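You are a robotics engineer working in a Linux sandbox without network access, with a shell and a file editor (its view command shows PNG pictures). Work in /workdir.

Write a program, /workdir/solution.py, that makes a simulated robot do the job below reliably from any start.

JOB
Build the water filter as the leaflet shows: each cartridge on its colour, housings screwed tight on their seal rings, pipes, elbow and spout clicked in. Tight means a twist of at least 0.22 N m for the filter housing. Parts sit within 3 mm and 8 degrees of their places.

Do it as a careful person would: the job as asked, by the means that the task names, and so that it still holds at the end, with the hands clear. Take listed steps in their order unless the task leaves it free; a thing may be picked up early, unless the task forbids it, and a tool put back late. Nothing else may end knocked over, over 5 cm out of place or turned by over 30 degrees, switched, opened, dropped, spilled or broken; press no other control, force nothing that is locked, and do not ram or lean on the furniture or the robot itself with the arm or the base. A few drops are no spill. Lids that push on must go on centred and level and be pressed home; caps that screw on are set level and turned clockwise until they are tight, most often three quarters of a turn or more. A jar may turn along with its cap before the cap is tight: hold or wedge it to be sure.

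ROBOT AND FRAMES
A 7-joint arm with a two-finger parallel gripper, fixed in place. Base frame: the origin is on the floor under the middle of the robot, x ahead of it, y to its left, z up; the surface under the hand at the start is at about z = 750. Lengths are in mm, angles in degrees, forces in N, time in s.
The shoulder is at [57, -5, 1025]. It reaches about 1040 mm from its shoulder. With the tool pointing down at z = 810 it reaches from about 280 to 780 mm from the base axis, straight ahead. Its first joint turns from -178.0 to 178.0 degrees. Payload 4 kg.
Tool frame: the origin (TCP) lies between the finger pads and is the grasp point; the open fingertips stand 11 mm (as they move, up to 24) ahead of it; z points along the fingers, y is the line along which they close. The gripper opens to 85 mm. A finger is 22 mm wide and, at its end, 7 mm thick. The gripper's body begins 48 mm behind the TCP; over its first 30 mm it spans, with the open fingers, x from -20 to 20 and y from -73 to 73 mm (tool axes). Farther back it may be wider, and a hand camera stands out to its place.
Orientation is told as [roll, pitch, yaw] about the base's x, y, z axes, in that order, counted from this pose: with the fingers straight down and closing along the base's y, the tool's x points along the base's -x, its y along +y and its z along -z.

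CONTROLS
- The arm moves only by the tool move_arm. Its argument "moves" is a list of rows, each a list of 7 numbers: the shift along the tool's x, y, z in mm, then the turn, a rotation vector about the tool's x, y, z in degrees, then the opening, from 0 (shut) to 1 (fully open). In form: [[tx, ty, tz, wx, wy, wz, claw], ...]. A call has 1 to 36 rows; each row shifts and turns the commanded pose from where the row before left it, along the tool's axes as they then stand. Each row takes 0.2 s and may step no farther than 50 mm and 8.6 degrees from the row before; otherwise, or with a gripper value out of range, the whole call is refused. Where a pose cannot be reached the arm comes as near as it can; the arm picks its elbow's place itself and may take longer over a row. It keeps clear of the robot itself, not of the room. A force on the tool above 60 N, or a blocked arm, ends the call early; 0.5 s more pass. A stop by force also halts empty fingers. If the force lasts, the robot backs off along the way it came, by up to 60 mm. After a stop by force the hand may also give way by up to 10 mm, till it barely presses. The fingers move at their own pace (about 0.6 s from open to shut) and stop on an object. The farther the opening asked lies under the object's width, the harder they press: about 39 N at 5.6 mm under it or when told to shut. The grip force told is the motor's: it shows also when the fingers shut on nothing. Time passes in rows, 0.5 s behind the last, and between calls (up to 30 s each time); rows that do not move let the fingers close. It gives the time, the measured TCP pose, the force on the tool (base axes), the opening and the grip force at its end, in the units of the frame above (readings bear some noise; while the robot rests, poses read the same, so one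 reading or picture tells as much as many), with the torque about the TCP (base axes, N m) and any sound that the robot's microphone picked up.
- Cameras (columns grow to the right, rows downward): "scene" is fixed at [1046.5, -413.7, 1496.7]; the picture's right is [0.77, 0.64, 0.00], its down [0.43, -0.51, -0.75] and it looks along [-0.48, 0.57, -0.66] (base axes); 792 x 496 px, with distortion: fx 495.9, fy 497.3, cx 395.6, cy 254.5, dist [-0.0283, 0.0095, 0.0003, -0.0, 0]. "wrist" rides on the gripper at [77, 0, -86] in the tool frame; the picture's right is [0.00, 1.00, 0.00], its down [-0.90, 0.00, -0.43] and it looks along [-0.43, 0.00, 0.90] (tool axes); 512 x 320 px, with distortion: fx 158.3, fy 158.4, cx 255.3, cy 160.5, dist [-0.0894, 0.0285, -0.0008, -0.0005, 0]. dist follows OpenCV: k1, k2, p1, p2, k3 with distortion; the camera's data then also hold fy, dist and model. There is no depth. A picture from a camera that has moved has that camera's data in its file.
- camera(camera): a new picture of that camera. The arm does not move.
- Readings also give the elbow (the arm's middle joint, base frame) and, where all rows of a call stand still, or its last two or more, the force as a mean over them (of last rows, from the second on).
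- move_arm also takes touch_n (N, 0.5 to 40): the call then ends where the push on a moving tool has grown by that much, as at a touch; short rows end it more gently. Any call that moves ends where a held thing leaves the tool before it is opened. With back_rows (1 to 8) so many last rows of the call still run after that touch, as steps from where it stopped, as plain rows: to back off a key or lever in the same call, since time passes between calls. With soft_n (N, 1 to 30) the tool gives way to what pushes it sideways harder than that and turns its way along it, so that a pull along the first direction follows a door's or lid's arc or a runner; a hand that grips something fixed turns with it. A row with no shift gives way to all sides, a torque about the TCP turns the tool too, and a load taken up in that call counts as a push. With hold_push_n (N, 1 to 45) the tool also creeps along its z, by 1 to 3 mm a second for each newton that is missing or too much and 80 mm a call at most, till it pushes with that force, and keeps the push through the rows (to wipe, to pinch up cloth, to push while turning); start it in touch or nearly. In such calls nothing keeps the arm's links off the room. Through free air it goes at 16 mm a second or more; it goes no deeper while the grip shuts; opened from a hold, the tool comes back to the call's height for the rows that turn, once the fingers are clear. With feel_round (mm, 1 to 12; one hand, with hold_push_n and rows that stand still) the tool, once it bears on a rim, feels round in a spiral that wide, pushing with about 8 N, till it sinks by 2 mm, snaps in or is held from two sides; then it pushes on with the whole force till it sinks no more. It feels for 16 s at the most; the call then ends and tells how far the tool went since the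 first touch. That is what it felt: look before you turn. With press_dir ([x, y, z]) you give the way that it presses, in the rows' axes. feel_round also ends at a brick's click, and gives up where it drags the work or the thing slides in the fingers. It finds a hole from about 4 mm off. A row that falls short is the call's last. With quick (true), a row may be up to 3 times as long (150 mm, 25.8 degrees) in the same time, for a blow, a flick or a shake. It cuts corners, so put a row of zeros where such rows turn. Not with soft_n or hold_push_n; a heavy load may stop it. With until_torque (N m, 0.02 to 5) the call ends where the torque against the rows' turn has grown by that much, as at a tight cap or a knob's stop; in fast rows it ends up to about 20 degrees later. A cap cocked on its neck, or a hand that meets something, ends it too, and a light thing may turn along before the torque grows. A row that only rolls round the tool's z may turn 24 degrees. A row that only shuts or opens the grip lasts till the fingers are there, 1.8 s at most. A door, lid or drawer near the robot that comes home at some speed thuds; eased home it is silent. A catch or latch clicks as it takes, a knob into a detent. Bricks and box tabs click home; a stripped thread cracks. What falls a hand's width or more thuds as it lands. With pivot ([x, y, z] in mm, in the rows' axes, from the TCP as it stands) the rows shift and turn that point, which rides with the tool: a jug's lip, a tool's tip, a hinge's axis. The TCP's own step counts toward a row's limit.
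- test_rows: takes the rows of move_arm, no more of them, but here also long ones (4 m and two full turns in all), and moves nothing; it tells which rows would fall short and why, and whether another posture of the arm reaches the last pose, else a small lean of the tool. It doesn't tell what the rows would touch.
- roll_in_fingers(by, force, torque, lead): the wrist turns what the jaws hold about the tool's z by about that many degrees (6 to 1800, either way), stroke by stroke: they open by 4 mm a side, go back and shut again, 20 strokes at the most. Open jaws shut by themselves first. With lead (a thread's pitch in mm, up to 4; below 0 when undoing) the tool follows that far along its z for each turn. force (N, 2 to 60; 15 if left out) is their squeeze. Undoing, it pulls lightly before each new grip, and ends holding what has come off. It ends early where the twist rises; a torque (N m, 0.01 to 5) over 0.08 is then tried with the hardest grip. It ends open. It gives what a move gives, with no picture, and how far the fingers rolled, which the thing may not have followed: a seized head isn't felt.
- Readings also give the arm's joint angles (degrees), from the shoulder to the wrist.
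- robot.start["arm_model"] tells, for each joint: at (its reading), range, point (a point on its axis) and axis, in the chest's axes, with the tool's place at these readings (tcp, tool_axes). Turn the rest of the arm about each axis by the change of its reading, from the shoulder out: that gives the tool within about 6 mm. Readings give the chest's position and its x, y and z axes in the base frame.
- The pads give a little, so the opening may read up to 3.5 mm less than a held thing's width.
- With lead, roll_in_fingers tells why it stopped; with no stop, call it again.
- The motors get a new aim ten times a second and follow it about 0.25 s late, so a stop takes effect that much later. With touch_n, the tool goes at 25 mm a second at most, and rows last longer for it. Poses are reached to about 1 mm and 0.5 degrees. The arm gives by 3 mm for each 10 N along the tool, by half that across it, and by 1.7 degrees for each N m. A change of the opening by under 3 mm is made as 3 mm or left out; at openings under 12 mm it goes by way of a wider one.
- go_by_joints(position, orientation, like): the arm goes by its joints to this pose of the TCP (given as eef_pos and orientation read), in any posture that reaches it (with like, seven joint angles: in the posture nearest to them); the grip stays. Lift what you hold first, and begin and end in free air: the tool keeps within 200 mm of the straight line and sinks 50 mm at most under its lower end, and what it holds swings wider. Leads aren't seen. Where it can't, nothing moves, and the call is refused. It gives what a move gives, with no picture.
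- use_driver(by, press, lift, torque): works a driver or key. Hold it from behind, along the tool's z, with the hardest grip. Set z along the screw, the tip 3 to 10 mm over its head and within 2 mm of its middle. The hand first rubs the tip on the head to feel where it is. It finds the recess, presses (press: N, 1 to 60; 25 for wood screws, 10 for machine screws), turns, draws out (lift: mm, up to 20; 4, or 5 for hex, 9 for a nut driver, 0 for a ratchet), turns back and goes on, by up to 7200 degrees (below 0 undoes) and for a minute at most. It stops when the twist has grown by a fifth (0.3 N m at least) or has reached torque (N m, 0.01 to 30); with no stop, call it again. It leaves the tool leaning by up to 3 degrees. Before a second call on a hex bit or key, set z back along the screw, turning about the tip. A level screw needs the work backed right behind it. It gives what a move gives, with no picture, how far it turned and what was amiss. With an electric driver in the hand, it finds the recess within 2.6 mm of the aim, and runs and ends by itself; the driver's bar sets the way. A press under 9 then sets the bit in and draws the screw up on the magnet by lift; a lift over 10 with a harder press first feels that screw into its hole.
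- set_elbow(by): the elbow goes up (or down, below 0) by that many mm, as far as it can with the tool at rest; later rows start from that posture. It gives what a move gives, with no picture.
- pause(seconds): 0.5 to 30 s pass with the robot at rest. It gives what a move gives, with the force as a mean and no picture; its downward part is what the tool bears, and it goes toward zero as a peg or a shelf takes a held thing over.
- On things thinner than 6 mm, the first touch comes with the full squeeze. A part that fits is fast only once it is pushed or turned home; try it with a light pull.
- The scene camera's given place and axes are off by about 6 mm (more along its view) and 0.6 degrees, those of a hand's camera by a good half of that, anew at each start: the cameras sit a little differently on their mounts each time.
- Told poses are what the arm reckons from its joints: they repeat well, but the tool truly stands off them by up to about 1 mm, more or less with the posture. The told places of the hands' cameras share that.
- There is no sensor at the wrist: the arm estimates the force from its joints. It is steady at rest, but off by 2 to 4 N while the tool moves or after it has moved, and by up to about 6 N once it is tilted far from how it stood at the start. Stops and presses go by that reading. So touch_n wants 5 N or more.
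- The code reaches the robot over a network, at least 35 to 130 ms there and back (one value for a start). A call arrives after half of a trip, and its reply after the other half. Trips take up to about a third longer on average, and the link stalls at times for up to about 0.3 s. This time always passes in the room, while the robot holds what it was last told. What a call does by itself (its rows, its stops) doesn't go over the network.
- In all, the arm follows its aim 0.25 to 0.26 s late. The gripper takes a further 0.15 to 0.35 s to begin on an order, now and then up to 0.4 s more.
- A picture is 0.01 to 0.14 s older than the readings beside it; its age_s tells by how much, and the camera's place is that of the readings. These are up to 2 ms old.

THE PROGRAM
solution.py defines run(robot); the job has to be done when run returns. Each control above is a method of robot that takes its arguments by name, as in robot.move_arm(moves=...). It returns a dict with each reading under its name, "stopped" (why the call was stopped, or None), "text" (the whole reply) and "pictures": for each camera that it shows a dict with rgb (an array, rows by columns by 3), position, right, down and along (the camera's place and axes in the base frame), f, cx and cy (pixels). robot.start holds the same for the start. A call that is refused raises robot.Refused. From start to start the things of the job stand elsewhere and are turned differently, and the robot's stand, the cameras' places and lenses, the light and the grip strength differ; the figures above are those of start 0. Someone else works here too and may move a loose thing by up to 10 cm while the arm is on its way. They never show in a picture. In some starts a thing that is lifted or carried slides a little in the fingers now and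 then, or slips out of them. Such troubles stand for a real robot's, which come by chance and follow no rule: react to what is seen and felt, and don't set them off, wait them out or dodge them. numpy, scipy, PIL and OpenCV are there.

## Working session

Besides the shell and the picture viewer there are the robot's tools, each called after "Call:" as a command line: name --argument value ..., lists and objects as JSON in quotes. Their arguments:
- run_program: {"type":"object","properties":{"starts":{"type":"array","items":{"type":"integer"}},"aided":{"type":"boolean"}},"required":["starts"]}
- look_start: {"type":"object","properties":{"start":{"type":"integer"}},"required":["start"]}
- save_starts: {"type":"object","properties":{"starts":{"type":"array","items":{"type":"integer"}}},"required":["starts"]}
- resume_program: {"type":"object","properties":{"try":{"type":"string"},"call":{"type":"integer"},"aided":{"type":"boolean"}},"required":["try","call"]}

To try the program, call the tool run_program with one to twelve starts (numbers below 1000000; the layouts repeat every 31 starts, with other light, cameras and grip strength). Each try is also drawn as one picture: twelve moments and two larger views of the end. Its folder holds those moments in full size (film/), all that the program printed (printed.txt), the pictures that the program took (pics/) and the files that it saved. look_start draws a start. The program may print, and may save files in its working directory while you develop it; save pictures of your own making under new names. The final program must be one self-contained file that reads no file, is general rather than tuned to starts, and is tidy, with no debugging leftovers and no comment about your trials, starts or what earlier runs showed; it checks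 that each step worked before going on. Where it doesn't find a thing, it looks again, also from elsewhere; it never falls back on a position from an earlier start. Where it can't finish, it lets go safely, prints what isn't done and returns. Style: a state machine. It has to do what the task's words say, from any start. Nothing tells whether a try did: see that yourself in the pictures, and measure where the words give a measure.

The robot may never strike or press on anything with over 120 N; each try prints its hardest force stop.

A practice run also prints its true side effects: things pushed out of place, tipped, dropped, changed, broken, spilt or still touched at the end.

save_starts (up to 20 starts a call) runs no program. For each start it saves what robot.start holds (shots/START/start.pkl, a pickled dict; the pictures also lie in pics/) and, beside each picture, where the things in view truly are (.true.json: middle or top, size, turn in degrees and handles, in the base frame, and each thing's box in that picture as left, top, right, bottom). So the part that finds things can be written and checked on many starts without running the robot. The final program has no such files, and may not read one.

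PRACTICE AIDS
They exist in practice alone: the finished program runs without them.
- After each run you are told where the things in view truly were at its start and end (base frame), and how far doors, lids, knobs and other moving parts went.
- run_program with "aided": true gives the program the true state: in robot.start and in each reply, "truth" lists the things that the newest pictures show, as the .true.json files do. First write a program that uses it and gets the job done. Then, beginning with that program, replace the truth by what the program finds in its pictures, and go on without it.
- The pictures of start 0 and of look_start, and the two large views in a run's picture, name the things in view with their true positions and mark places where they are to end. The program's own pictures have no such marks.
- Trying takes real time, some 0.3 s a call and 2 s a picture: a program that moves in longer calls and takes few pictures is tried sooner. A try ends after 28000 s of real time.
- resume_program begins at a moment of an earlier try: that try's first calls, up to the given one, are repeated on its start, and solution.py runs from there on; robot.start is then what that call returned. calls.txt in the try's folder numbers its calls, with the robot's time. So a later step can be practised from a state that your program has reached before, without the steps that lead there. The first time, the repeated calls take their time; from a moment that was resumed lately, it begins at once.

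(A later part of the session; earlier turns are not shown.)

```bash
cd /workdir; cat src/f_arm.py src/g_kinds.py
```

```text
# ---------------------------------------------------------------------------------------------- the arm

POINTING_DOWN = np.diag([-1.0, 1.0, -1.0])
ROWS_PER_CALL = 36
SWIVELS = np.array([0, 15, -15, 30, -30, 45, -45, 60, -60])


class Trouble(Exception):
    """A step did not go as planned; the state machine decides what to do next."""


def spin(axis, angles):
    """Rotation matrices about one coordinate axis."""
    angles = np.radians(np.atleast_1d(angles))
    i, j = (axis + 1) % 3, (axis + 2) % 3
    out = np.zeros((len(angles), 3, 3))
    out[:, axis, axis] = 1
    out[:, i, i] = out[:, j, j] = np.cos(angles)
    out[:, j, i], out[:, i, j] = np.sin(angles), -np.sin(angles)
    return out


class Kinematics:
    """The arm as a ball-jointed shoulder, an elbow and a ball-jointed wrist; good to about 2 degrees."""

    def __init__(self, start):
        model = start['arm_model']
        points = np.array(model['point'])
        self.shoulder = np.array(start['chest position']) + [*points[0, :2], points[1, 2]]
        self.upper, self.fore, self.hand = np.linalg.norm(np.diff([*points[1::2], model['tcp']], axis=0), axis=1)
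        self.low, self.high = np.array(model['range']).T
        self.span = self.upper + self.fore - 8

    def stretch(self, T):
        """How far the wrist is from the shoulder."""
        return np.linalg.norm(T[..., :3, 3] - self.hand * T[..., :3, 2] - self.shoulder, axis=-1)

    def within_reach(self, T):
        """The pose, drawn in level toward the robot as far as the arm's length and its wrist's range demand."""
        wrist = T[:3, 3] - self.hand * T[:3, 2] - self.shoulder
        allowed = np.sqrt(max((self.span - 5) ** 2 - wrist[2] ** 2, 0))
        inward = -heading(bearing(wrist))
        drawn = [shift((max(0.0, np.hypot(*wrist[:2]) - allowed) + more) * inward) @ T for more in range(0, 180, 30)]
        return next((each for each in drawn if self.postures(each)[1].any()), drawn[0])

    def postures(self, T):
        """Joint angles for a pose, one row for each swivel of the elbow; and which rows are within range."""
        distance = self.stretch(T)
        if not 250 < distance < self.span:
            return np.zeros((len(SWIVELS), 7)), np.zeros(len(SWIVELS), bool)
        wrist = T[:3, 3] - self.hand * T[:3, 2] - self.shoulder
        line = wrist / distance
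        up = unit(Z - line * line[2])
        along = (self.upper ** 2 - self.fore ** 2 + distance ** 2) / (2 * distance)
        swivel = np.radians(SWIVELS)[:, None]
        elbow = along * line + np.sqrt(self.upper ** 2 - along ** 2) * (np.cos(swivel) * up + np.sin(swivel) * np.cross(line, up))
        frame, joints = np.tile(np.eye(3), (len(SWIVELS), 1, 1)), []
        for link, sense in ((elbow / self.upper, 1), ((wrist - elbow) / self.fore, -1), (T[:3, 2] + 0 * elbow, -1)):
            local = np.einsum('nji,nj->ni', frame, link)
            swing, bend = np.degrees(np.arctan2(local[:, 1], local[:, 0])), np.degrees(np.arccos(np.clip(local[:, 2], -1, 1)))
            joints += [sense * swing, bend]
            frame = frame @ spin(2, swing) @ spin(1, bend)
        local = T[:3, 0] @ frame
        joints = np.c_[np.transpose(joints), wrap(180 - np.degrees(np.arctan2(local[:, 1], local[:, 0])))]
        margin = np.array([10, 4, 25, 4, 25, 4, 15])
        return joints, ((joints > self.low + margin) & (joints < self.high - margin)).all(1) & (joints[:, 5] > 15)

    def solve(self, *poses):
        """Joint angles for poses that follow each other without the wrist turning over; None if there are none."""
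        solved = [self.postures(T) for T in poses]
        joints, good = np.array([s[0] for s in solved]), np.array([s[1] for s in solved]).all(0)
        good &= (np.abs(np.diff(joints, axis=0)) < 120).all((0, 2))
        return joints[:, good.argmax()] if good.any() else None

    def forward(self, joints):
        """The tool's poses for rows of joint angles."""
        q = np.atleast_2d(joints).T
        upper = spin(2, q[0]) @ spin(1, q[1])
        fore = upper @ spin(2, -q[2]) @ spin(1, q[3])
        out = np.tile(np.eye(4), (q.shape[1], 1, 1))
        out[:, :3, :3] = fore @ spin(2, -q[4]) @ spin(1, q[5]) @ spin(2, 180 - q[6])
        out[:, :3, 3] = self.shoulder + self.upper * upper[..., 2] + self.fore * fore[..., 2] + self.hand * out[:, :3, 2]
        return out


def straight(start, end, step=40.0, angle=7.5):
    """Evenly spaced poses after `start` up to `end`."""
    change = untwist(inverse(start) @ end)
    count = int(max(1, np.ceil(np.linalg.norm(change[:3]) / step), np.ceil(np.linalg.norm(change[3:]) / angle)))
    return [start @ twist(change * k / count) for k in range(1, count + 1)]


def pointing(position, azimuth, lean=0.0):
    """The tool pointing down with its camera toward a bearing, and with its fingers leaning that way."""
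    return shift(position) @ turn(Z, azimuth + 180) @ pose(POINTING_DOWN) @ turn(Y, lean)


def raised(T, height):
    return shift(0, 0, height) @ T


def backed(T, distance):
    return T @ shift(0, 0, -distance)


class Arm:
    """Moves the tool through poses and keeps the latest readings.

    `tool` is the measured pose and `aim` the commanded one. At rest in free air the aim is set to the measured pose,
    so that the next move makes up for the arm's standing error.
    """

    GIVE = np.array([0.12, 0.12, 0.5])  # mm by which to yield for each newton on the tool

    def __init__(self, robot):
        self.robot = robot
        self.kinematics = Kinematics(robot.start)
        self.sounds, self.opening = '', FULL_WIDTH
        self.read(robot.start)

    def read(self, reply, aim=None):
        rotation = Rotation.from_euler('xyz', reply['orientation'], degrees=True).as_matrix()
        self.tool = pose(rotation @ POINTING_DOWN, reply['eef_pos'])
        self.joints = np.array(reply['joint angles'], float)
        self.force = np.array(reply.get('mean force', reply['wrist_force']), float)
        self.torque = np.array(reply['wrist_torque'], float)
        self.width, self.stopped = reply['grip_width'], reply['stopped']
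        self.aim = self.tool if aim is None or self.stopped else aim
        self.sounds += str(reply.get('heard', ''))

    def follow(self, poses, rest=0, **options):
        """Pass through the poses and stand still for some rows; tells whether the tool got there unhindered."""
        poses = [T for a, b in zip([self.aim, *poses], poses) for T in straight(a, b, 48, 8.4)] + poses[-1:] * rest
        while poses:
            chunk, poses = poses[:ROWS_PER_CALL], poses[ROWS_PER_CALL:]
            rows = [[*untwist(inverse(a) @ b).tolist(), self.opening / FULL_WIDTH] for a, b in zip([self.aim, *chunk], chunk)]
            self.read(self.robot.move_arm(moves=rows, **options), chunk[-1])
            miss = untwist(inverse(chunk[-1]) @ self.tool)
            if self.stopped or np.linalg.norm(miss[:3]) > 10 or np.linalg.norm(miss[3:]) > 4:
                self.aim = self.aim if np.linalg.norm(self.force) > 10 else self.tool
                return False
        return True

    def move(self, target, step=40.0, rest=0, **options):
        arrived = self.follow(straight(self.aim, target, step), rest, **options)
        brushed = self.opening > 0 and 'left the tool' in (self.stopped or '')
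        return self.follow(straight(self.aim, target, step), rest, **options) if brushed else arrived

    def rise(self, height, **options):
        return self.move(raised(self.aim, height), **options)

    def set_opening(self, width):
        self.opening = float(np.clip(width, 0, FULL_WIDTH))
        self.follow([self.aim])

    def settle(self):
        """Come to rest in free air; returns the force that is read there."""
        self.read(self.robot.pause(seconds=0.5))
        return self.force

    def unload(self, free):
        """Yield until the tool hardly presses."""
        for _ in range(4):
            if self.force[2] - free[2] < 3:
                return
            self.move(shift(self.GIVE * (self.force - free - Z)) @ self.aim, 4, rest=2)

    def sink(self, goal, free, firmest, until):
        """Go down in short steps, yielding sideways, until the tool is so far above the goal or pushes that hard."""
        heard = len(self.sounds)
        for _ in range(24):
            load = self.force - free
            if self.tool[2, 3] - goal[2, 3] < until or load[2] > firmest or 'snap' in self.sounds[heard:]:
                break
            self.move(shift(*self.GIVE[:2] * load[:2] * (load[2] > 2.5), -3) @ self.aim, rest=2)
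        return self.tool[2, 3] - goal[2, 3] < until

    def rock(self, pivot, radius):
        """Circle round and twist a little, to ease what the tool holds into an opening."""
        circle = [about(pivot, shift(radius * heading(angle)) @ turn(Z, 1.5 * heading(2 * angle)[1])) for angle in range(0, 721, 60)]
        self.follow([T @ self.aim for T in circle] + [self.aim], rest=2)

    def go_by_joints(self, target, joints):
        angles = Rotation.from_matrix(target[:3, :3] @ POINTING_DOWN).as_euler('xyz', degrees=True)
        try:
            self.read(self.robot.go_by_joints(position=target[:3, 3].tolist(), orientation=angles.tolist(), like=joints.tolist()))
        except self.robot.Refused:
            return False
        return not self.stopped


class Eye:
    """The hand camera, with the correction of its mount."""

    def __init__(self, arm):
        self.arm = arm
        self.whites = []
        self.told_mount = inverse(arm.tool) @ View(arm.robot.start['pictures']['wrist'], self.whites).told
        self.correction = np.eye(4)

    @property
    def mount(self):
        return self.told_mount @ self.correction

    def look(self):
        self.arm.settle()
        view = View(self.arm.robot.camera(camera='wrist')['pictures']['wrist'], self.whites)
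        view.width = self.arm.width
        self.place(view)
        return view

    def place(self, view):
        view.pose, view.tool = view.told @ self.correction, view.told @ inverse(self.told_mount)
        mask_hand(view, view.tool, view.width)

    def calibrate(self, views, base):
        """Find the mount's correction and the base's pose together, from views of the base from several sides."""
        slack = np.r_[20, 20, 0.4, 0.1, 0.1, 5, 5, 5, 8, 0.6, 0.6, 0.6, np.tile([0.3] * 3 + [0.04] * 3, len(views))]
        state = np.zeros(len(slack))

        def cameras(state):
            return [view.told @ twist(state[6:12]) @ twist(own) for view, own in zip(views, state[12:].reshape(-1, 6))]

        for reach in (9, 7, 5, 4, 3, 2, 2):
            for view, camera in zip(views, cameras(state)):
                view.pose = camera
            found = [find_edges(view, BASE, base @ twist(state), reach) for view in views]

            def errors(state):
                return np.concatenate([softened(edge_errors(edges, base @ twist(state), camera), reach / 4) * np.sqrt(edges.weights) * 2
                                       for edges, camera in zip(found, cameras(state))] + [state / slack])

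            state = least_squares(errors, state, max_nfev=5, x_scale=slack).x
        self.correction = twist(state[6:12])
        for view in views:
            self.place(view)
        return base @ twist(state)


# ---------------------------------------------------------------------------------------------- kinds of parts

Grasp = namedtuple('Grasp', 'pose width opening cost')  # pose: the tool in the part's frame
Handle = namedtuple('Handle', 'point axis width endwise', defaults=[False])  # a rod, to be pinched across or by its ends
Rest = namedtuple('Rest', 'orientation period')  # a way to lie, and the yaw after which that looks the same


def pinches(closing, width, lows, tilts, depths=(11,), at=(0, 0), play=10.0, cost=0.0):
    """Grasps on an upright line of a part, closing along the bearing `closing`.

    The pads touch the line from a height in `lows` upward and pass it by one of `depths`; the tool leans by one of
    `tilts` from straight down.
    """
    across, side = heading(closing), heading(closing + 90)
    grasps = {}
    for low, tilt, depth, roll in product(lows, tilts, depths, (1, -1)):
        sine, cosine = np.sin(np.radians(abs(tilt))), np.cos(np.radians(tilt))
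        ahead = min(depth - 11 * cosine, 12 * sine)
        entry = max(-ahead * sine / max(cosine, 1e-3), (ahead * cosine - 11) / max(sine, 1e-3))
        toward = side if tilt >= 0 else -side
        approach = sine * toward - cosine * Z
        tip = np.array([*at, low - entry]) + ahead * toward
        tool = pose(np.array([np.cross(roll * across, approach), roll * across, approach]).T, tip - fingertip(width) * approach)
        grasps[low, tilt, round(ahead), roll] = Grasp(tool, width, width + play, cost + 0.25 * max(0, 9 - depth))
    return list(grasps.values())


def prods(width, height, tilts=(0, 10, -10, 20, -20, 30, -30)):
    """Ways to bear on a part from above with the lowest edges of the fingertips, which stand along its x axis."""
    tools = [shift(0, 0, height) @ pointing((0, 0, 0), azimuth, tilt) @ shift(11 * np.sign(tilt), 0, -fingertip(width))
             for azimuth in (90, -90) for tilt in tilts]
    return [Grasp(tool, width, width + 6, 0.0) for tool in tools]


@dataclass(eq=False)
class Kind:
    name: str
    shape: Shape
    count: int
    twins: list  # turns that leave the part looking the same
    rests: list
    grasps: list
    pushes: tuple = ()  # ways to press the part home
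    handles: tuple = ()
    swivels: bool = False  # it can be turned in its socket

    def __post_init__(self):
        self.round = len(self.twins) > 2
        self.grasps = self.fitting(self.grasps)

    def fitting(self, grasps):
        """The grasps in which the open fingers clear the part."""
        return [grasp for grasp in grasps
                if box_distance(finger_boxes(grasp.opening), apply(inverse(grasp.pose), self.shape.skin)).min() > 1.5]

    def squared(self, T):
        """Of a part's twin poses, the one nearest to its listed way of lying."""
        if self.round:
            return T @ turn(Z, np.degrees(np.arctan2(-T[2, 0], T[2, 1])))
        return max((T @ twin for twin in self.twins), key=lambda each: each[2, 1])

    def nearest_rest(self, T):
        return max(self.rests, key=lambda rest: rest.orientation[2, :3] @ T[2, :3])

    def lying(self, T, floor):
        """The pose in which the part comes to rest when it is let go at T."""
        T = self.squared(T)
        orientation = pose(T[:3, :3]) @ aligning(self.nearest_rest(T).orientation[2, :3], T[2, :3])
        return shift(*apply(T, self.shape.middle)[:2], 0) @ resting(self.shape, orientation, floor)

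    def grasps_for(self, T, skews):
        """The standard grasps, and those on the handles that suit the way the part lies, skewed about the handles' axes."""
        grasps, down = [], -T[2, :3]
        for handle, sense, skew in product(self.handles, (1, -1), skews):
            if abs(down @ handle.axis) < 0.75 and not (skew and handle.endwise):
                level = unit(np.cross(down, handle.axis))
                line = sense * (level if handle.endwise else np.array(handle.axis, float))
                under = unit(down - line * (down @ line)) if not handle.endwise else unit(np.cross(handle.axis, level))
                frame = pose(np.array([np.cross(under, line), under, line]).T, handle.point) @ turn(Z, skew)
                for tilt, depth in product((35, 45, 60, 75, 90)[:5 if sense > 0 else 4], (3.5, 6.5) if skew else DEPTHS[:2]):
                    half = min(11, depth / max(np.sin(np.radians(2 * tilt)), 1e-3))
                    pinched = pinches(0, handle.width, (-half,), (tilt,), (depth,), play=8 if skew else 10, cost=0.8 + abs(skew) / 20)
                    grasps += [grasp._replace(pose=frame @ grasp.pose) for grasp in pinched if grasp.pose[1, 0] < 0.3]
        return self.grasps + self.fitting(grasps)


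def turns(count):
    return [turn(Z, 360 * k / count) for k in range(count)]


UPRIGHT = np.eye(4)
LEANS = np.arange(0, 91, 15)
BOTH_WAYS = np.arange(-90, 91, 15)
DEPTHS = (4.5, 6.5, 11)
PLAIN, SKEWED = (0,), (0, 7, -7, 14, -14, 25, -25)

PIPES = Kind('pipe', PIPE, 2, turns(2), [Rest(UPRIGHT, 180), Rest(turn(X, 90), 360)],
             pinches(0, 56, (19,), LEANS, DEPTHS) + pinches(90, 15.8, (19,), (-30, -15, 0, 15, 30), at=(20, 0), cost=5),
             prods(33, 37),
             [Handle((0, 0, 23), X, 56, True)] + [Handle((x, 0, 10), Z, 15.8) for x in (-20, 20)]
             + [Handle((x, 0, 18.5), Z, 37, True) for x in (-20, 20)])
ELBOWS = Kind('elbow', ELBOW, 1, turns(1), [Rest(turn(X, 90), 360), Rest(turn(X, -90), 360), Rest(UPRIGHT, 360)],
              pinches(90, 15.8, (19,), (-45, -30, -15, 0, 15, 30, 45))
              + pinches(0, 36.9, (20,), BOTH_WAYS, DEPTHS, at=(-10.5, 0), cost=0.3),
              [push._replace(pose=twin @ push.pose) for push in prods(0, 37) for twin in turns(8)[:4]],
              [Handle((0, 0, 9), Z, 15.8), Handle((0, 0, 15), Z, 15.8), Handle((-21, 0, 29), X, 15),
               Handle((0, 0, 18.5), Z, 37, True), Handle((-10.5, 0, 29), X, 36.9, True)], swivels=True)
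SPOUTS = Kind('spout', SPOUT, 1, turns(1), [Rest(turn(Y, 92.4), 360), Rest(turn(Y, -92.4), 360), Rest(UPRIGHT, 360)],
              pinches(90, 10, (60, 80), BOTH_WAYS, DEPTHS, play=14)
              + pinches(90, 18.5, (20,), BOTH_WAYS, DEPTHS, cost=0.5)
              + pinches(0, 10, (80, 100), BOTH_WAYS, play=14),
              [grasp._replace(width=0) for closing in range(0, 180, 30) for grasp in pinches(closing, 10, (43,), BOTH_WAYS, play=14)],
              [Handle((0, 0, 25), Z, 18.5)] + [Handle((0, 0, z), Z, 10) for z in (60, 90)]
              + [Handle(np.add(a, b) / 2, unit(np.subtract(b, a)), width) for a, b, width in zip(HOOK, HOOK[1:], (13, 14, 10, 17, 16, 11))],
              swivels=True)
RINGS = Kind('seal ring', RING, 3, turns(24), [Rest(UPRIGHT, 1)],
             pinches(0, 6.8, (1.5,), (0,), at=(26.65, 0), play=14)
             + pinches(0, 6.8, (2.0,), (-12, 12), (6,), at=(26.65, 0), play=14, cost=2),
             prods(50.5, 5, (0, 10, -10, 20, -20)))
CARTRIDGES = [Kind(name, shape, 1, turns(24), [Rest(UPRIGHT, 1), Rest(turn(X, 90), 180)],
                   pinches(0, 38.6, (75,), LEANS, play=14) + pinches(0, 38.6, (45,), (75, 90), play=14))
              for name, shape in (('sediment cartridge', SEDIMENT), ('carbon cartridge', CARBON), ('mineral cartridge', MINERAL))]
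HOUSINGS = Kind('housing', HOUSING, 3, turns(24), [Rest(UPRIGHT, 1), Rest(turn(X, 90), 360)],
                pinches(0, 33.8, (109,), (0, 10, 20), play=14) + pinches(0, 33.8, (112,), (30, 38, 45, 52, 60), play=14)
                + pinches(0, 53.6, (60,), (75, 90), play=14, cost=1))
KINDS = [HOUSINGS, *CARTRIDGES, RINGS, PIPES, ELBOWS, SPOUTS]
```

```bash
cd /workdir; cat src/h_scene.py src/i_plan.py
```

```text
# ---------------------------------------------------------------------------------------------- the scene

SURE, LIKELY = 0.62, 0.48  # shares of a part's edges that must be found in the pictures


@dataclass(eq=False)
class Thing:
    kind: Kind
    pose: np.ndarray
    mounted: bool = False

    @property
    def middle(self):
        return apply(self.pose, self.kind.shape.middle)

    @property
    def skin(self):
        return apply(self.pose, self.kind.shape.skin)

    @property
    def pieces(self):
        return [apply(self.pose, piece) for piece in self.kind.shape.pieces]


def base_pattern():
    ports = np.array([(*port.start[:2], TRAY_Z + SOCKET_TOP - 4) for port in PORTS if port.colour == BLUE])
    return [Marks(outline(*BASE_HALF - 9, TRAY_Z + DECK, 35), WHITE, True),
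            Marks(outline(*BASE_HALF + 12, TRAY_Z + DECK, 35), WHITE, False),
            Marks(ports, WHITE, False), Marks(ports * [1, -1.25, 1], WHITE, True)]


def tray_pattern():
    return [Marks(outline(*TRAY_HALF - inset, TRAY_Z, 45), SLATE, inset > 0) for inset in (-12, -5, 9)]


def leaflet_pattern():
    def border(inset):
        xs, zs = np.linspace(-1, 1, 15) * (LEAFLET_HALF - inset), np.linspace(30, 150, 6)
        points = np.vstack([lattice(xs, [0], [inset]), lattice(xs[[0, -1]], [0], zs)])
        return apply(shift(0, 0, TABLE_Z) @ LEAFLET_LEAN, points)

    return [Marks(border(8), WHITE, True), Marks(border(-8), WHITE, False)]


class Scene:
    """Where everything is, as far as it has been seen."""

    def __init__(self):
        self.base = self.tray = self.leaflet = None
        self.things = []
        self.ground = np.zeros((0, 3))  # places where the tray or the table has been seen

    def loose(self, kind):
        return [thing for thing in self.things if thing.kind is kind and not thing.mounted]

    def missing(self, kind):
        return kind.count - sum(thing.kind is kind for thing in self.things)

    def fixtures(self):
        """Convex pieces of everything but the parts and the tray."""
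        pieces = [] if self.base is None else [apply(self.base, piece) for piece in BASE.pieces]
        if self.leaflet is not None:
            pieces += [apply(self.leaflet, LEAFLET), apply(self.leaflet, LEAFLET_STAND)]
        return pieces

    def obstacles(self, *without):
        pieces = self.fixtures() + [thing.skin for thing in self.things if thing not in without]
        return np.vstack(pieces + ([] if self.tray is None else [apply(self.tray, TRAY.skin)]) + [np.zeros((0, 3))])

    def floor(self, points):
        """The height of the tray or the table under points."""
        if self.tray is None:
            return np.full(np.shape(points)[:-1], TRAY_Z)
        inside = (np.abs(apply(inverse(self.tray), points)[..., :2]) < TRAY_HALF + 3).all(-1)
        return np.where(inside, TRAY_Z, TABLE_Z)

    def over_base(self, point, margin=0.0):
        return (np.abs(apply(inverse(self.base), point)[:2]) < BASE_HALF + margin).all()

    def unhidden(self, views, point, *without):
        """The views less what other parts in front of a point, and the base's ports, hide."""
        def in_front(thing, view):
            eye = view.pose[:3, 3]
            return np.linalg.norm(thing.skin - eye, axis=1).min() < np.linalg.norm(point - eye)

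        others = [thing for thing in self.things if thing not in without]
        screens = [(BASE, self.base)] if self.over_base(point, 30) else []
        return [view.without([piece for thing in others if in_front(thing, view) for piece in thing.pieces], screens) for view in views]

    def locate_base(self, views, centre, half):
        """Search for the base; returns how well it fits."""
        guesses = Evidence(views, centre, half, 5.0).search(base_pattern(), range(0, 360, 5), 2, apart=60)
        poses = [shift(0, 0, TRAY_Z) @ guess.pose @ flip for guess in guesses for flip in turns(2)]
        fits = [fit_pose(BASE, guess, views, [12, 12, 0.5, 0.1, 0.1, 4]) for guess in poses]
        return max(fits, key=lambda fit: fit.support)

    def locate_surroundings(self, views):
        evidence = Evidence(views, self.base[:3, 3], 560, 4.0)
        rough = evidence.search(tray_pattern(), range(0, 180, 3))[0].pose
        guess = Evidence(views, rough[:3, 3], 440, 2.0).search(tray_pattern(), bearing(rough[:3, 0]) + np.arange(-2, 2.1, 0.5))[0]
        self.tray = shift(0, 0, TRAY_Z) @ guess.pose
        if self.tray[:2, 1] @ self.tray[:2, 3] < 0:
            self.tray = self.tray @ turn(Z, 180)
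        clear = [view.without([apply(self.base, BASE.skin)]) for view in views]
        guess = Evidence(clear, self.tray[:3, 3], 680, 4.0).search(leaflet_pattern(), bearing(self.tray[:3, 0]) + np.arange(-40, 41, 2))[0]
        self.leaflet = shift(0, 0, TABLE_Z) @ guess.pose if guess.score > 0.25 else None

    def neck_colours(self, views):
        """The kinds of cartridge in the order of the necks, by the colours of the necks' floors."""
        def match(kind, at):
            points = apply(self.base @ shift(*at, DECK), [12 * heading(angle) for angle in range(0, 360, 30)])[None]
            shown = [(view.sample(view.match[kind.shape.colour[0]], view.project(points)), view.shows(view.project(points))) for view in views]
            return sum((value * seen).sum() for value, seen in shown)

        return max(permutations(CARTRIDGES), key=lambda kinds: sum(match(kind, at) for kind, at in zip(kinds, NECKS)))

    def map_ground(self, views):
        """Note the places on and beside the tray where there is a surface to put things on."""
        places = apply(self.tray, lattice(np.arange(-500, 501, 20), np.arange(-130, 251, 20), [0]))
        evidence = Evidence(views, self.tray[:3, 3], 640, 5.0)
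        seen = cv2.blur(evidence.layer(GROUND, round(TRAY_Z / evidence.LEVEL)), (19, 19))
        i, j = np.rint((places[:, :2] - evidence.corner) / evidence.step).astype(int).T
        places[:, 2] = self.floor(places)
        self.ground = places[(places[:, 2] == TRAY_Z) | (seen[i, j] > 0.75)]

    def move_base(self, new):
        for thing in self.things:
            if thing.mounted:
                thing.pose = new @ inverse(self.base) @ thing.pose
        self.base = new

    def refit_base(self, views, hidden=()):
        """Fit the base anew, looking past the parts on and round it."""
        hidden = list(hidden) + [piece for thing in self.things for piece in thing.pieces if piece[:, 2].max() > TRAY_Z + DECK]
        return fit_pose(BASE, self.base, [view.without(hidden) for view in views], [3, 3, 0.5, 0.15, 0.15, 1.5])

    def refit(self, thing, views, slack=(3, 3, 2, 6, 6, 6), reaches=(6, 5, 4, 3, 2, 2), same=None):
        views = self.unhidden(best_views(views, thing.skin[::7], 4), thing.middle, thing, same)
        if not views:
            return Fit(thing.pose, 0.0, 0)
        return fit_pose(thing.kind.shape, thing.pose, views, slack, reaches)

    def measure(self, thing, views, square=True):
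        """Fit a loose part anew; if it rests on a known surface, that sets its height."""
        fit = self.refit(thing, views)
        shape, T = thing.kind.shape, thing.kind.squared(fit.pose) if square else fit.pose
        fit = fit._replace(pose=T)
        for rest in thing.kind.rests:
            up = T[:3, :3] @ rest.orientation[2, :3]
            if angle_between(up, Z) < (5 if thing.kind is SPOUTS else 3.5):
                T = about(apply(T, shape.middle), aligning(up, Z)) @ T
        skin = apply(T, shape.skin)
        height = (skin[:, 2] - self.floor(skin)).min()
        excess = min((height - level for level in ((0, RAIL_TOP) if thing.kind is RINGS else (0,))), key=abs)
        if abs(excess) < (2.5 if thing.kind is SPOUTS else 4):
            resting_fit = self.refit(Thing(thing.kind, raised(T, -excess)), views, (3, 3, 0.1, 0.2, 0.2, 4), (3, 2, 2), thing)
            if resting_fit.support > fit.support - 0.12:
                return resting_fit._replace(support=max(fit.support, resting_fit.support))
        return fit

    def plausible(self, thing):
        """A part neither floats nor passes through another."""
        skin = thing.skin
        height = (skin[:, 2] - self.floor(skin)).min()
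        others = np.vstack([apply(self.base, BASE.skin)] + [other.skin for other in self.things if other is not thing])
        others = others[np.linalg.norm(others - thing.middle, axis=1) < thing.kind.shape.reach + 10]
        gap = thing.kind.shape.distance(apply(inverse(thing.pose), others)).min() if len(others) else np.inf
        return height > -6 and gap > -4 and (height < 14 or gap < 5)

    def search(self, kind, views, centre, half, on_deck=False, leaning=False):
        """Look for the missing parts of a kind, and add those that fit well; leaning ones take longer to find."""
        floor, around = (TRAY_Z + DECK, WHITE) if on_deck else (TRAY_Z - 1, GROUND)
        known = [piece for thing in self.things for piece in thing.pieces] + ([] if on_deck else self.fixtures())
        evidence = Evidence([view.without(known) for view in views], centre, half)
        guesses = []
        for rest in kind.rests:
            placed = resting(kind.shape, rest.orientation, floor + (RAIL_TOP if kind is RINGS else 0))
            yaws = np.arange(0, rest.period, 10 if kind.shape.reach > 60 else 15)
            guesses += [Thing(kind, guess.pose @ placed) for guess in evidence.search(pattern_of(kind.shape, placed, around), yaws, self.missing(kind) + (2 if leaning else 4))
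                        if guess.score > (0.03 if leaning else 0.08)]
        if leaning:
            slant = min(25.0, 900 / kind.shape.reach)
            guesses = [Thing(kind, raised(about(guess.middle, turn(heading(axis), slant)), 5) @ guess.pose)
                       for guess in guesses for axis in range(0, 360, 60)]
        fits = [self.refit(guess, views, (4, 4, 4, 10, 10, 8)) for guess in guesses]
        for fit in sorted(fits, key=lambda each: -each.support):
            thing = Thing(kind, fit.pose)
            twice = any(np.linalg.norm(thing.middle - other.middle) < 8 for other in self.loose(kind))
            if fit.support > LIKELY and fit.sought > 35 and self.missing(kind) and not twice and self.plausible(thing):
                self.things.append(thing)

    def find_missing(self, views, centre, half, kinds=KINDS):
        """Search on the tray and the table, then on the base, and at last for parts that lean on something."""
        for leaning, on_deck, kind in product((False, True), (False, True), kinds):
            if self.missing(kind):
                self.search(kind, views, *((self.base[:3, 3], 180) if on_deck else (centre, half)), on_deck, leaning)


# ---------------------------------------------------------------------------------------------- planning

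SAFE_Z = TRAY_Z + 145  # the hand and its load travel above this height, and so above every loose part
STAND_OFF = 45.0       # the hand comes at a grasp along its fingers from this far
HORIZON = 20.0         # gaps wider than this count as free
REGRASP = 3.0          # the cost of putting a part down and taking one anew
DETOUR = 16.0          # the cost taken for the rest of a way that is not worked out yet

Load = namedtuple('Load', 'shape pose width')  # pose: the part in the tool frame
Place = namedtuple('Place', 'pose rise seat', defaults=[20.0, False])  # rise: how far the way up from it must be free
Hold = namedtuple('Hold', 'cost twin')
Route = namedtuple('Route', 'cost place')
Stroke = namedtuple('Stroke', 'cost grasp tools')
Transfer = namedtuple('Transfer', 'cost thing grasp twin place')
NO_HOLD, NO_ROUTE, NO_TRANSFER = Hold(np.inf, None), Route(np.inf, None), Transfer(np.inf, None, None, None, None)


class Room:
    """The free space round the hand and its load."""

    def __init__(self, scene, kinematics, *without):
        self.scene, self.kinematics = scene, kinematics
        self.points = scene.obstacles(*without)

    def hand_gap(self, tool, width):
        """How much room the hand has to spare; negative if it is too near to something."""
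        boxes = hand_boxes(width)
        corners = apply(tool, box_corners(boxes))
        gaps = (corners[..., 2] - self.scene.floor(corners)).min(1)
        if (gaps > BOX_MARGINS).all():
            near = apply(inverse(tool), self.points[self.points[:, 2] > corners[..., 2].min() - HORIZON])
            near = near[((near > boxes[:, 0].min(0) - HORIZON) & (near < boxes[:, 1].max(0) + HORIZON)).all(1)]
            gaps = np.minimum(gaps, box_distance(boxes, near))
        return min((gaps - BOX_MARGINS).min(), HORIZON)

    def part_gap(self, shape, T):
        near = self.points[np.linalg.norm(self.points - apply(T, shape.middle), axis=1) < shape.reach + HORIZON]
        return min(shape.distance(apply(inverse(T), near)).min(), HORIZON) if len(near) else HORIZON

    def above(self, tool, width, load=None, extra=0.0):
        """The pose raised to the travelling height, and drawn in if it is then out of reach."""
        points = box_corners(hand_boxes(width)).reshape(-1, 3)
        if load:
            points = np.vstack([points, apply(load.pose, load.shape.skin[::5])])
        return self.kinematics.within_reach(raised(tool, max(0.0, SAFE_Z - apply(tool, points)[:, 2].min()) + extra))

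    def overhead(self, tool, width, load=None):
        """The same, but raised further where something tall is near."""
        for extra in range(0, 240, 15):
            high = self.above(tool, width, load, extra)
            if self.hand_gap(high, width) > 10 and not (load and self.part_gap(load.shape, high @ load.pose) < 8):
                return high
        raise Trouble('there is no free way')

    def access(self, tool, grasp, rise):
        """The cost of taking or leaving a part with the tool there: open along the fingers, and upward with the part."""
        gap = self.hand_gap(tool, grasp.opening)
        if gap < 0:
            return np.inf
        back, lifted = backed(tool, STAND_OFF), raised(tool, rise)
        high_back, high = self.above(back, grasp.opening), self.above(lifted, grasp.width)
        if self.kinematics.solve(high_back, back, tool, lifted, high) is None:
            return np.inf
        for T in straight(tool, back, 23) + straight(back, high_back) + straight(tool, lifted, 35) + straight(lifted, high):
            gap = min(gap, self.hand_gap(T, grasp.opening))
            if gap < 0:
                return np.inf
        return 1.5 * float(ramp(gap, 4, 0))

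    def hold(self, kind, place, grasp):
        """The cheapest of the twin ways to hold a part at a place by a grasp; one that swivels fits its seat any way round."""
        options, twins = [], [(twin, 0.0) for twin in kind.twins]
        if place.seat and kind.swivels:
            twins += [(turn(Z, yaw), REGRASP + abs(yaw) / 120) for yaw in range(-165, 181, 15) if yaw]
        for twin, extra in twins:
            tool = place.pose @ twin @ grasp.pose
            stretch = self.kinematics.stretch(np.array([tool, raised(tool, place.rise)])).max()
            lean = angle_between(tool[:3, 2], -Z)
            joints = self.kinematics.solve(tool) if lean < 70 and stretch < self.kinematics.span else None
            if joints is not None:
                strain = ramp(stretch, self.kinematics.span - 25, self.kinematics.span) + abs(joints[0, 2]) / 60
                options.append(Hold(extra + (lean / 45) ** 2 + 0.7 * (joints[0, 6] / 160) ** 2 + strain, twin))
        best = NO_HOLD
        for cost, twin in sorted(options, key=lambda option: option.cost):
            if cost < best.cost:
                cost += self.access(place.pose @ twin @ grasp.pose, grasp, place.rise)
                best = Hold(cost, twin) if cost < best.cost else best
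        return best

    def free_spots(self, kind, count, away_from=None):
        """The roomiest places, well apart, where a part can be put down."""
        spots = self.scene.ground
        spots = spots[(np.abs(np.hypot(*spots[:, :2].T) - 540) < 180)]
        if away_from is not None:
            spots = spots[np.linalg.norm(spots[:, :2] - away_from[:2], axis=1) > 190]
        tall = self.points[self.points[:, 2] > TRAY_Z + 12]
        room = np.minimum(KDTree(tall[:, :2]).query(spots[:, :2])[0], 140)
        flat = KDTree(self.points[:, :2]).query(spots[:, :2])[0]
        room = np.where(flat > min(kind.shape.reach + 6, 45), room + 0.2 * np.minimum(flat, 80), 0)
        chosen = []
        while len(chosen) < count and room.size and room.max() > 50:
            chosen.append(spots[room.argmax()])
            room[np.linalg.norm(spots - chosen[-1], axis=1) < 90] = 0
        return chosen

    def parking_places(self, kind, T, count, away_from=None):
        """Places to put down a part that is now turned like T: each as it will come to rest, and as it is held now."""
        rest = kind.nearest_rest(T)
        as_held = rest.orientation @ aligning(T[2, :3], rest.orientation[2, :3])
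        pairs = []
        for spot, yaw in product(self.free_spots(kind, count, away_from), np.arange(0, rest.period, 45)):
            poses = [shift(*spot[:2], 0) @ turn(Z, yaw) @ resting(kind.shape, orientation, spot[2] + drop)
                     for orientation, drop in ((rest.orientation, 0), (as_held, 2))]
            if self.part_gap(kind.shape, poses[0]) > 4:
                pairs.append([Place(each) for each in poses])
        return pairs


class Planner:
    """Chooses the next transfer that brings a part nearer to its goal: directly, by way of a new grasp, or after
    another part has been moved out of the way."""

    def __init__(self, scene, kinematics):
        self.scene, self.kinematics = scene, kinematics
        self.failed = []  # (kind, grasp) of picks that went wrong

    def room(self, *without):
        return Room(self.scene, self.kinematics, *without)

    def doubt(self, kind, grasp):
        return 2.5 * sum(kind is other and np.abs(untwist(inverse(bad.pose) @ grasp.pose)).max() < 8 for other, bad in self.failed)

    @staticmethod
    def lift(kind):
        """How far a part goes straight up to come free of what it stands in."""
        return 40.0 if kind is SPOUTS else 20.0

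    def starts(self, thing, grasps, *without):
        """How each grasp can take the part where it is."""
        room, place = self.room(thing, *without), Place(thing.pose, self.lift(thing.kind))
        return [room.hold(thing.kind, place, grasp) for grasp in grasps]

    def ease(self, thing):
        return min(hold.cost + grasp.cost for grasp, hold in zip(thing.kind.grasps, self.starts(thing, thing.kind.grasps)))

    def cheapest(self, thing, grasps, starts, routes):
        options = [Transfer(hold.cost + grasp.cost + route.cost + self.doubt(thing.kind, grasp), thing, grasp, hold.twin, route.place)
                   for grasp, hold, route in zip(grasps, starts, routes) if np.isfinite(hold.cost + route.cost)]
        return min(options, key=lambda transfer: transfer.cost, default=NO_TRANSFER)

    @staticmethod
    def route(room, kind, place, grasp, onward=0.0):
        cost, twin = room.hold(kind, place, grasp)
        return NO_ROUTE if twin is None else Route(cost + onward, place._replace(pose=place.pose @ twin))

    def by_way_of(self, room, kind, grasps, routes, stops, usable, limit=np.inf):
        """The routes, bettered for the usable grasps by leaving the part at a stop and taking it anew.

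        A stop lists the place where the part comes to rest, then any others at which it may be let go for that.
        """
        better = list(routes)
        takers = sorted(zip(kind.grasps, routes), key=lambda pair: pair[0].cost + pair[1].cost)
        for stop in stops:
            onward = limit
            for grasp, route in takers:
                if grasp.cost + route.cost < onward:
                    onward = min(onward, room.hold(kind, stop[0], grasp).cost + grasp.cost + route.cost)
            for i, (k, place) in product(usable, enumerate(stop)):
                if onward + REGRASP + k < better[i].cost:
                    better[i] = min(better[i], self.route(room, kind, place, grasps[i], onward + REGRASP + k), key=lambda r: r.cost)
        return better

    def aside(self, thing, away_from):
        """The transfer that takes a part to a free spot."""
        room, grasps = self.room(thing), thing.kind.grasps_for(thing.pose, PLAIN)
        starts = self.starts(thing, grasps)
        usable = [i for i, hold in enumerate(starts) if hold.twin is not None]
        stops = room.parking_places(thing.kind, thing.pose, 2, away_from)
        routes = self.by_way_of(room, thing.kind, grasps, [NO_ROUTE] * len(grasps), stops, usable, 0.0)
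        return self.cheapest(thing, grasps, starts, routes)

    def plan(self, thing, goal, skews=PLAIN):
        kind, room, grasps = thing.kind, self.room(thing), thing.kind.grasps_for(thing.pose, skews)
        for other, height in product(self.scene.things, np.linspace(0, goal.rise, 3)):
            if other is not thing and not other.mounted and kind.shape.distance(apply(inverse(raised(goal.pose, height)), other.skin)).min() < 1:
                return self.aside(other, goal.pose[:3, 3])
        starts = self.starts(thing, grasps)
        routes = [self.route(room, kind, goal, grasp) for grasp in kind.grasps] + [NO_ROUTE] * (len(grasps) - len(kind.grasps))
        best = self.cheapest(thing, grasps, starts, routes)
        if best.cost > (REGRASP + 2) * (2 if kind.swivels else 1):
            usable = [i for i, hold in enumerate(starts) if hold.twin is not None]
            parked = self.by_way_of(room, kind, grasps, routes, room.parking_places(kind, thing.pose, 3), usable, DETOUR)
            best = self.cheapest(thing, grasps, starts, parked)
        best = self.after_clearing(thing, grasps, routes, best)
        return self.plan(thing, goal, SKEWED) if best is NO_TRANSFER and skews is PLAIN else best

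    def push(self, thing, home):
        """The best way to press a part home, and the tool's pose once it is there."""
        room = self.room(thing)
        options = [(room.hold(thing.kind, Place(home), push), push) for push in thing.kind.pushes]
        hold, push = min(options, key=lambda option: option[0].cost)
        if hold.twin is None:
            raise Trouble(f'the {thing.kind.name} cannot be pressed')
        return push, home @ hold.twin @ push.pose

    def swivel(self, thing, angle):
        """The grasp, and the tool's poses, that turn a seated part by as much of an angle as one stroke can."""
        room, best = self.room(thing), Stroke(np.inf, None, None)
        for grasp, whole in product(thing.kind.grasps_for(thing.pose, SKEWED), (angle, angle - 360 * np.sign(angle))):
            cost = grasp.cost + abs(whole) / 120
            if cost < best.cost:
                cost += room.hold(thing.kind, Place(thing.pose, 0.0), grasp).cost
            if cost < best.cost:
                tools = [thing.pose @ turn(Z, part) @ grasp.pose for part in np.linspace(0, whole, 2 + int(abs(whole) / 6))]
                free = list(takewhile(lambda T: self.kinematics.solve(tools[0], T) is not None and room.hand_gap(T, grasp.width) > 0, tools))
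                while len(free) > 1 and np.isinf(room.access(free[-1], grasp, 0.0)):
                    free.pop()
                left = abs(whole) * (len(tools) - len(free)) / (len(tools) - 1)
                cost += (left > 0) * (REGRASP + left / 15)
                best = Stroke(cost, grasp, free) if len(free) > 1 and cost < best.cost else best
        if best.grasp is None:
            raise Trouble(f'the {thing.kind.name} cannot be turned')
        return best

    def after_clearing(self, thing, grasps, routes, best):
        """The first move of a cheaper plan that takes neighbours out of the way, if there is one."""
        near = sorted((other for other in self.scene.things if other is not thing and not other.mounted),
                      key=lambda other: np.linalg.norm(other.middle[:2] - thing.middle[:2]))[:4]
        routes = [route._replace(cost=min(route.cost, DETOUR)) for route in routes]
        ideal = self.cheapest(thing, grasps, self.starts(thing, grasps, *near), routes).cost if best.cost > REGRASP else np.inf
        for group in (group for size in (1, 2, 3) for group in combinations(near, size)):
            if ideal + REGRASP * len(group) < best.cost:
                cost = self.cheapest(thing, grasps, self.starts(thing, grasps, *group), routes).cost + REGRASP * (len(group) - 1)
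                if cost + REGRASP < best.cost:
                    clearing = min((self.aside(other, thing.middle) for other in group), key=lambda transfer: transfer.cost)
                    best = min(best, clearing._replace(cost=cost + clearing.cost), key=lambda transfer: transfer.cost)
        return best
```

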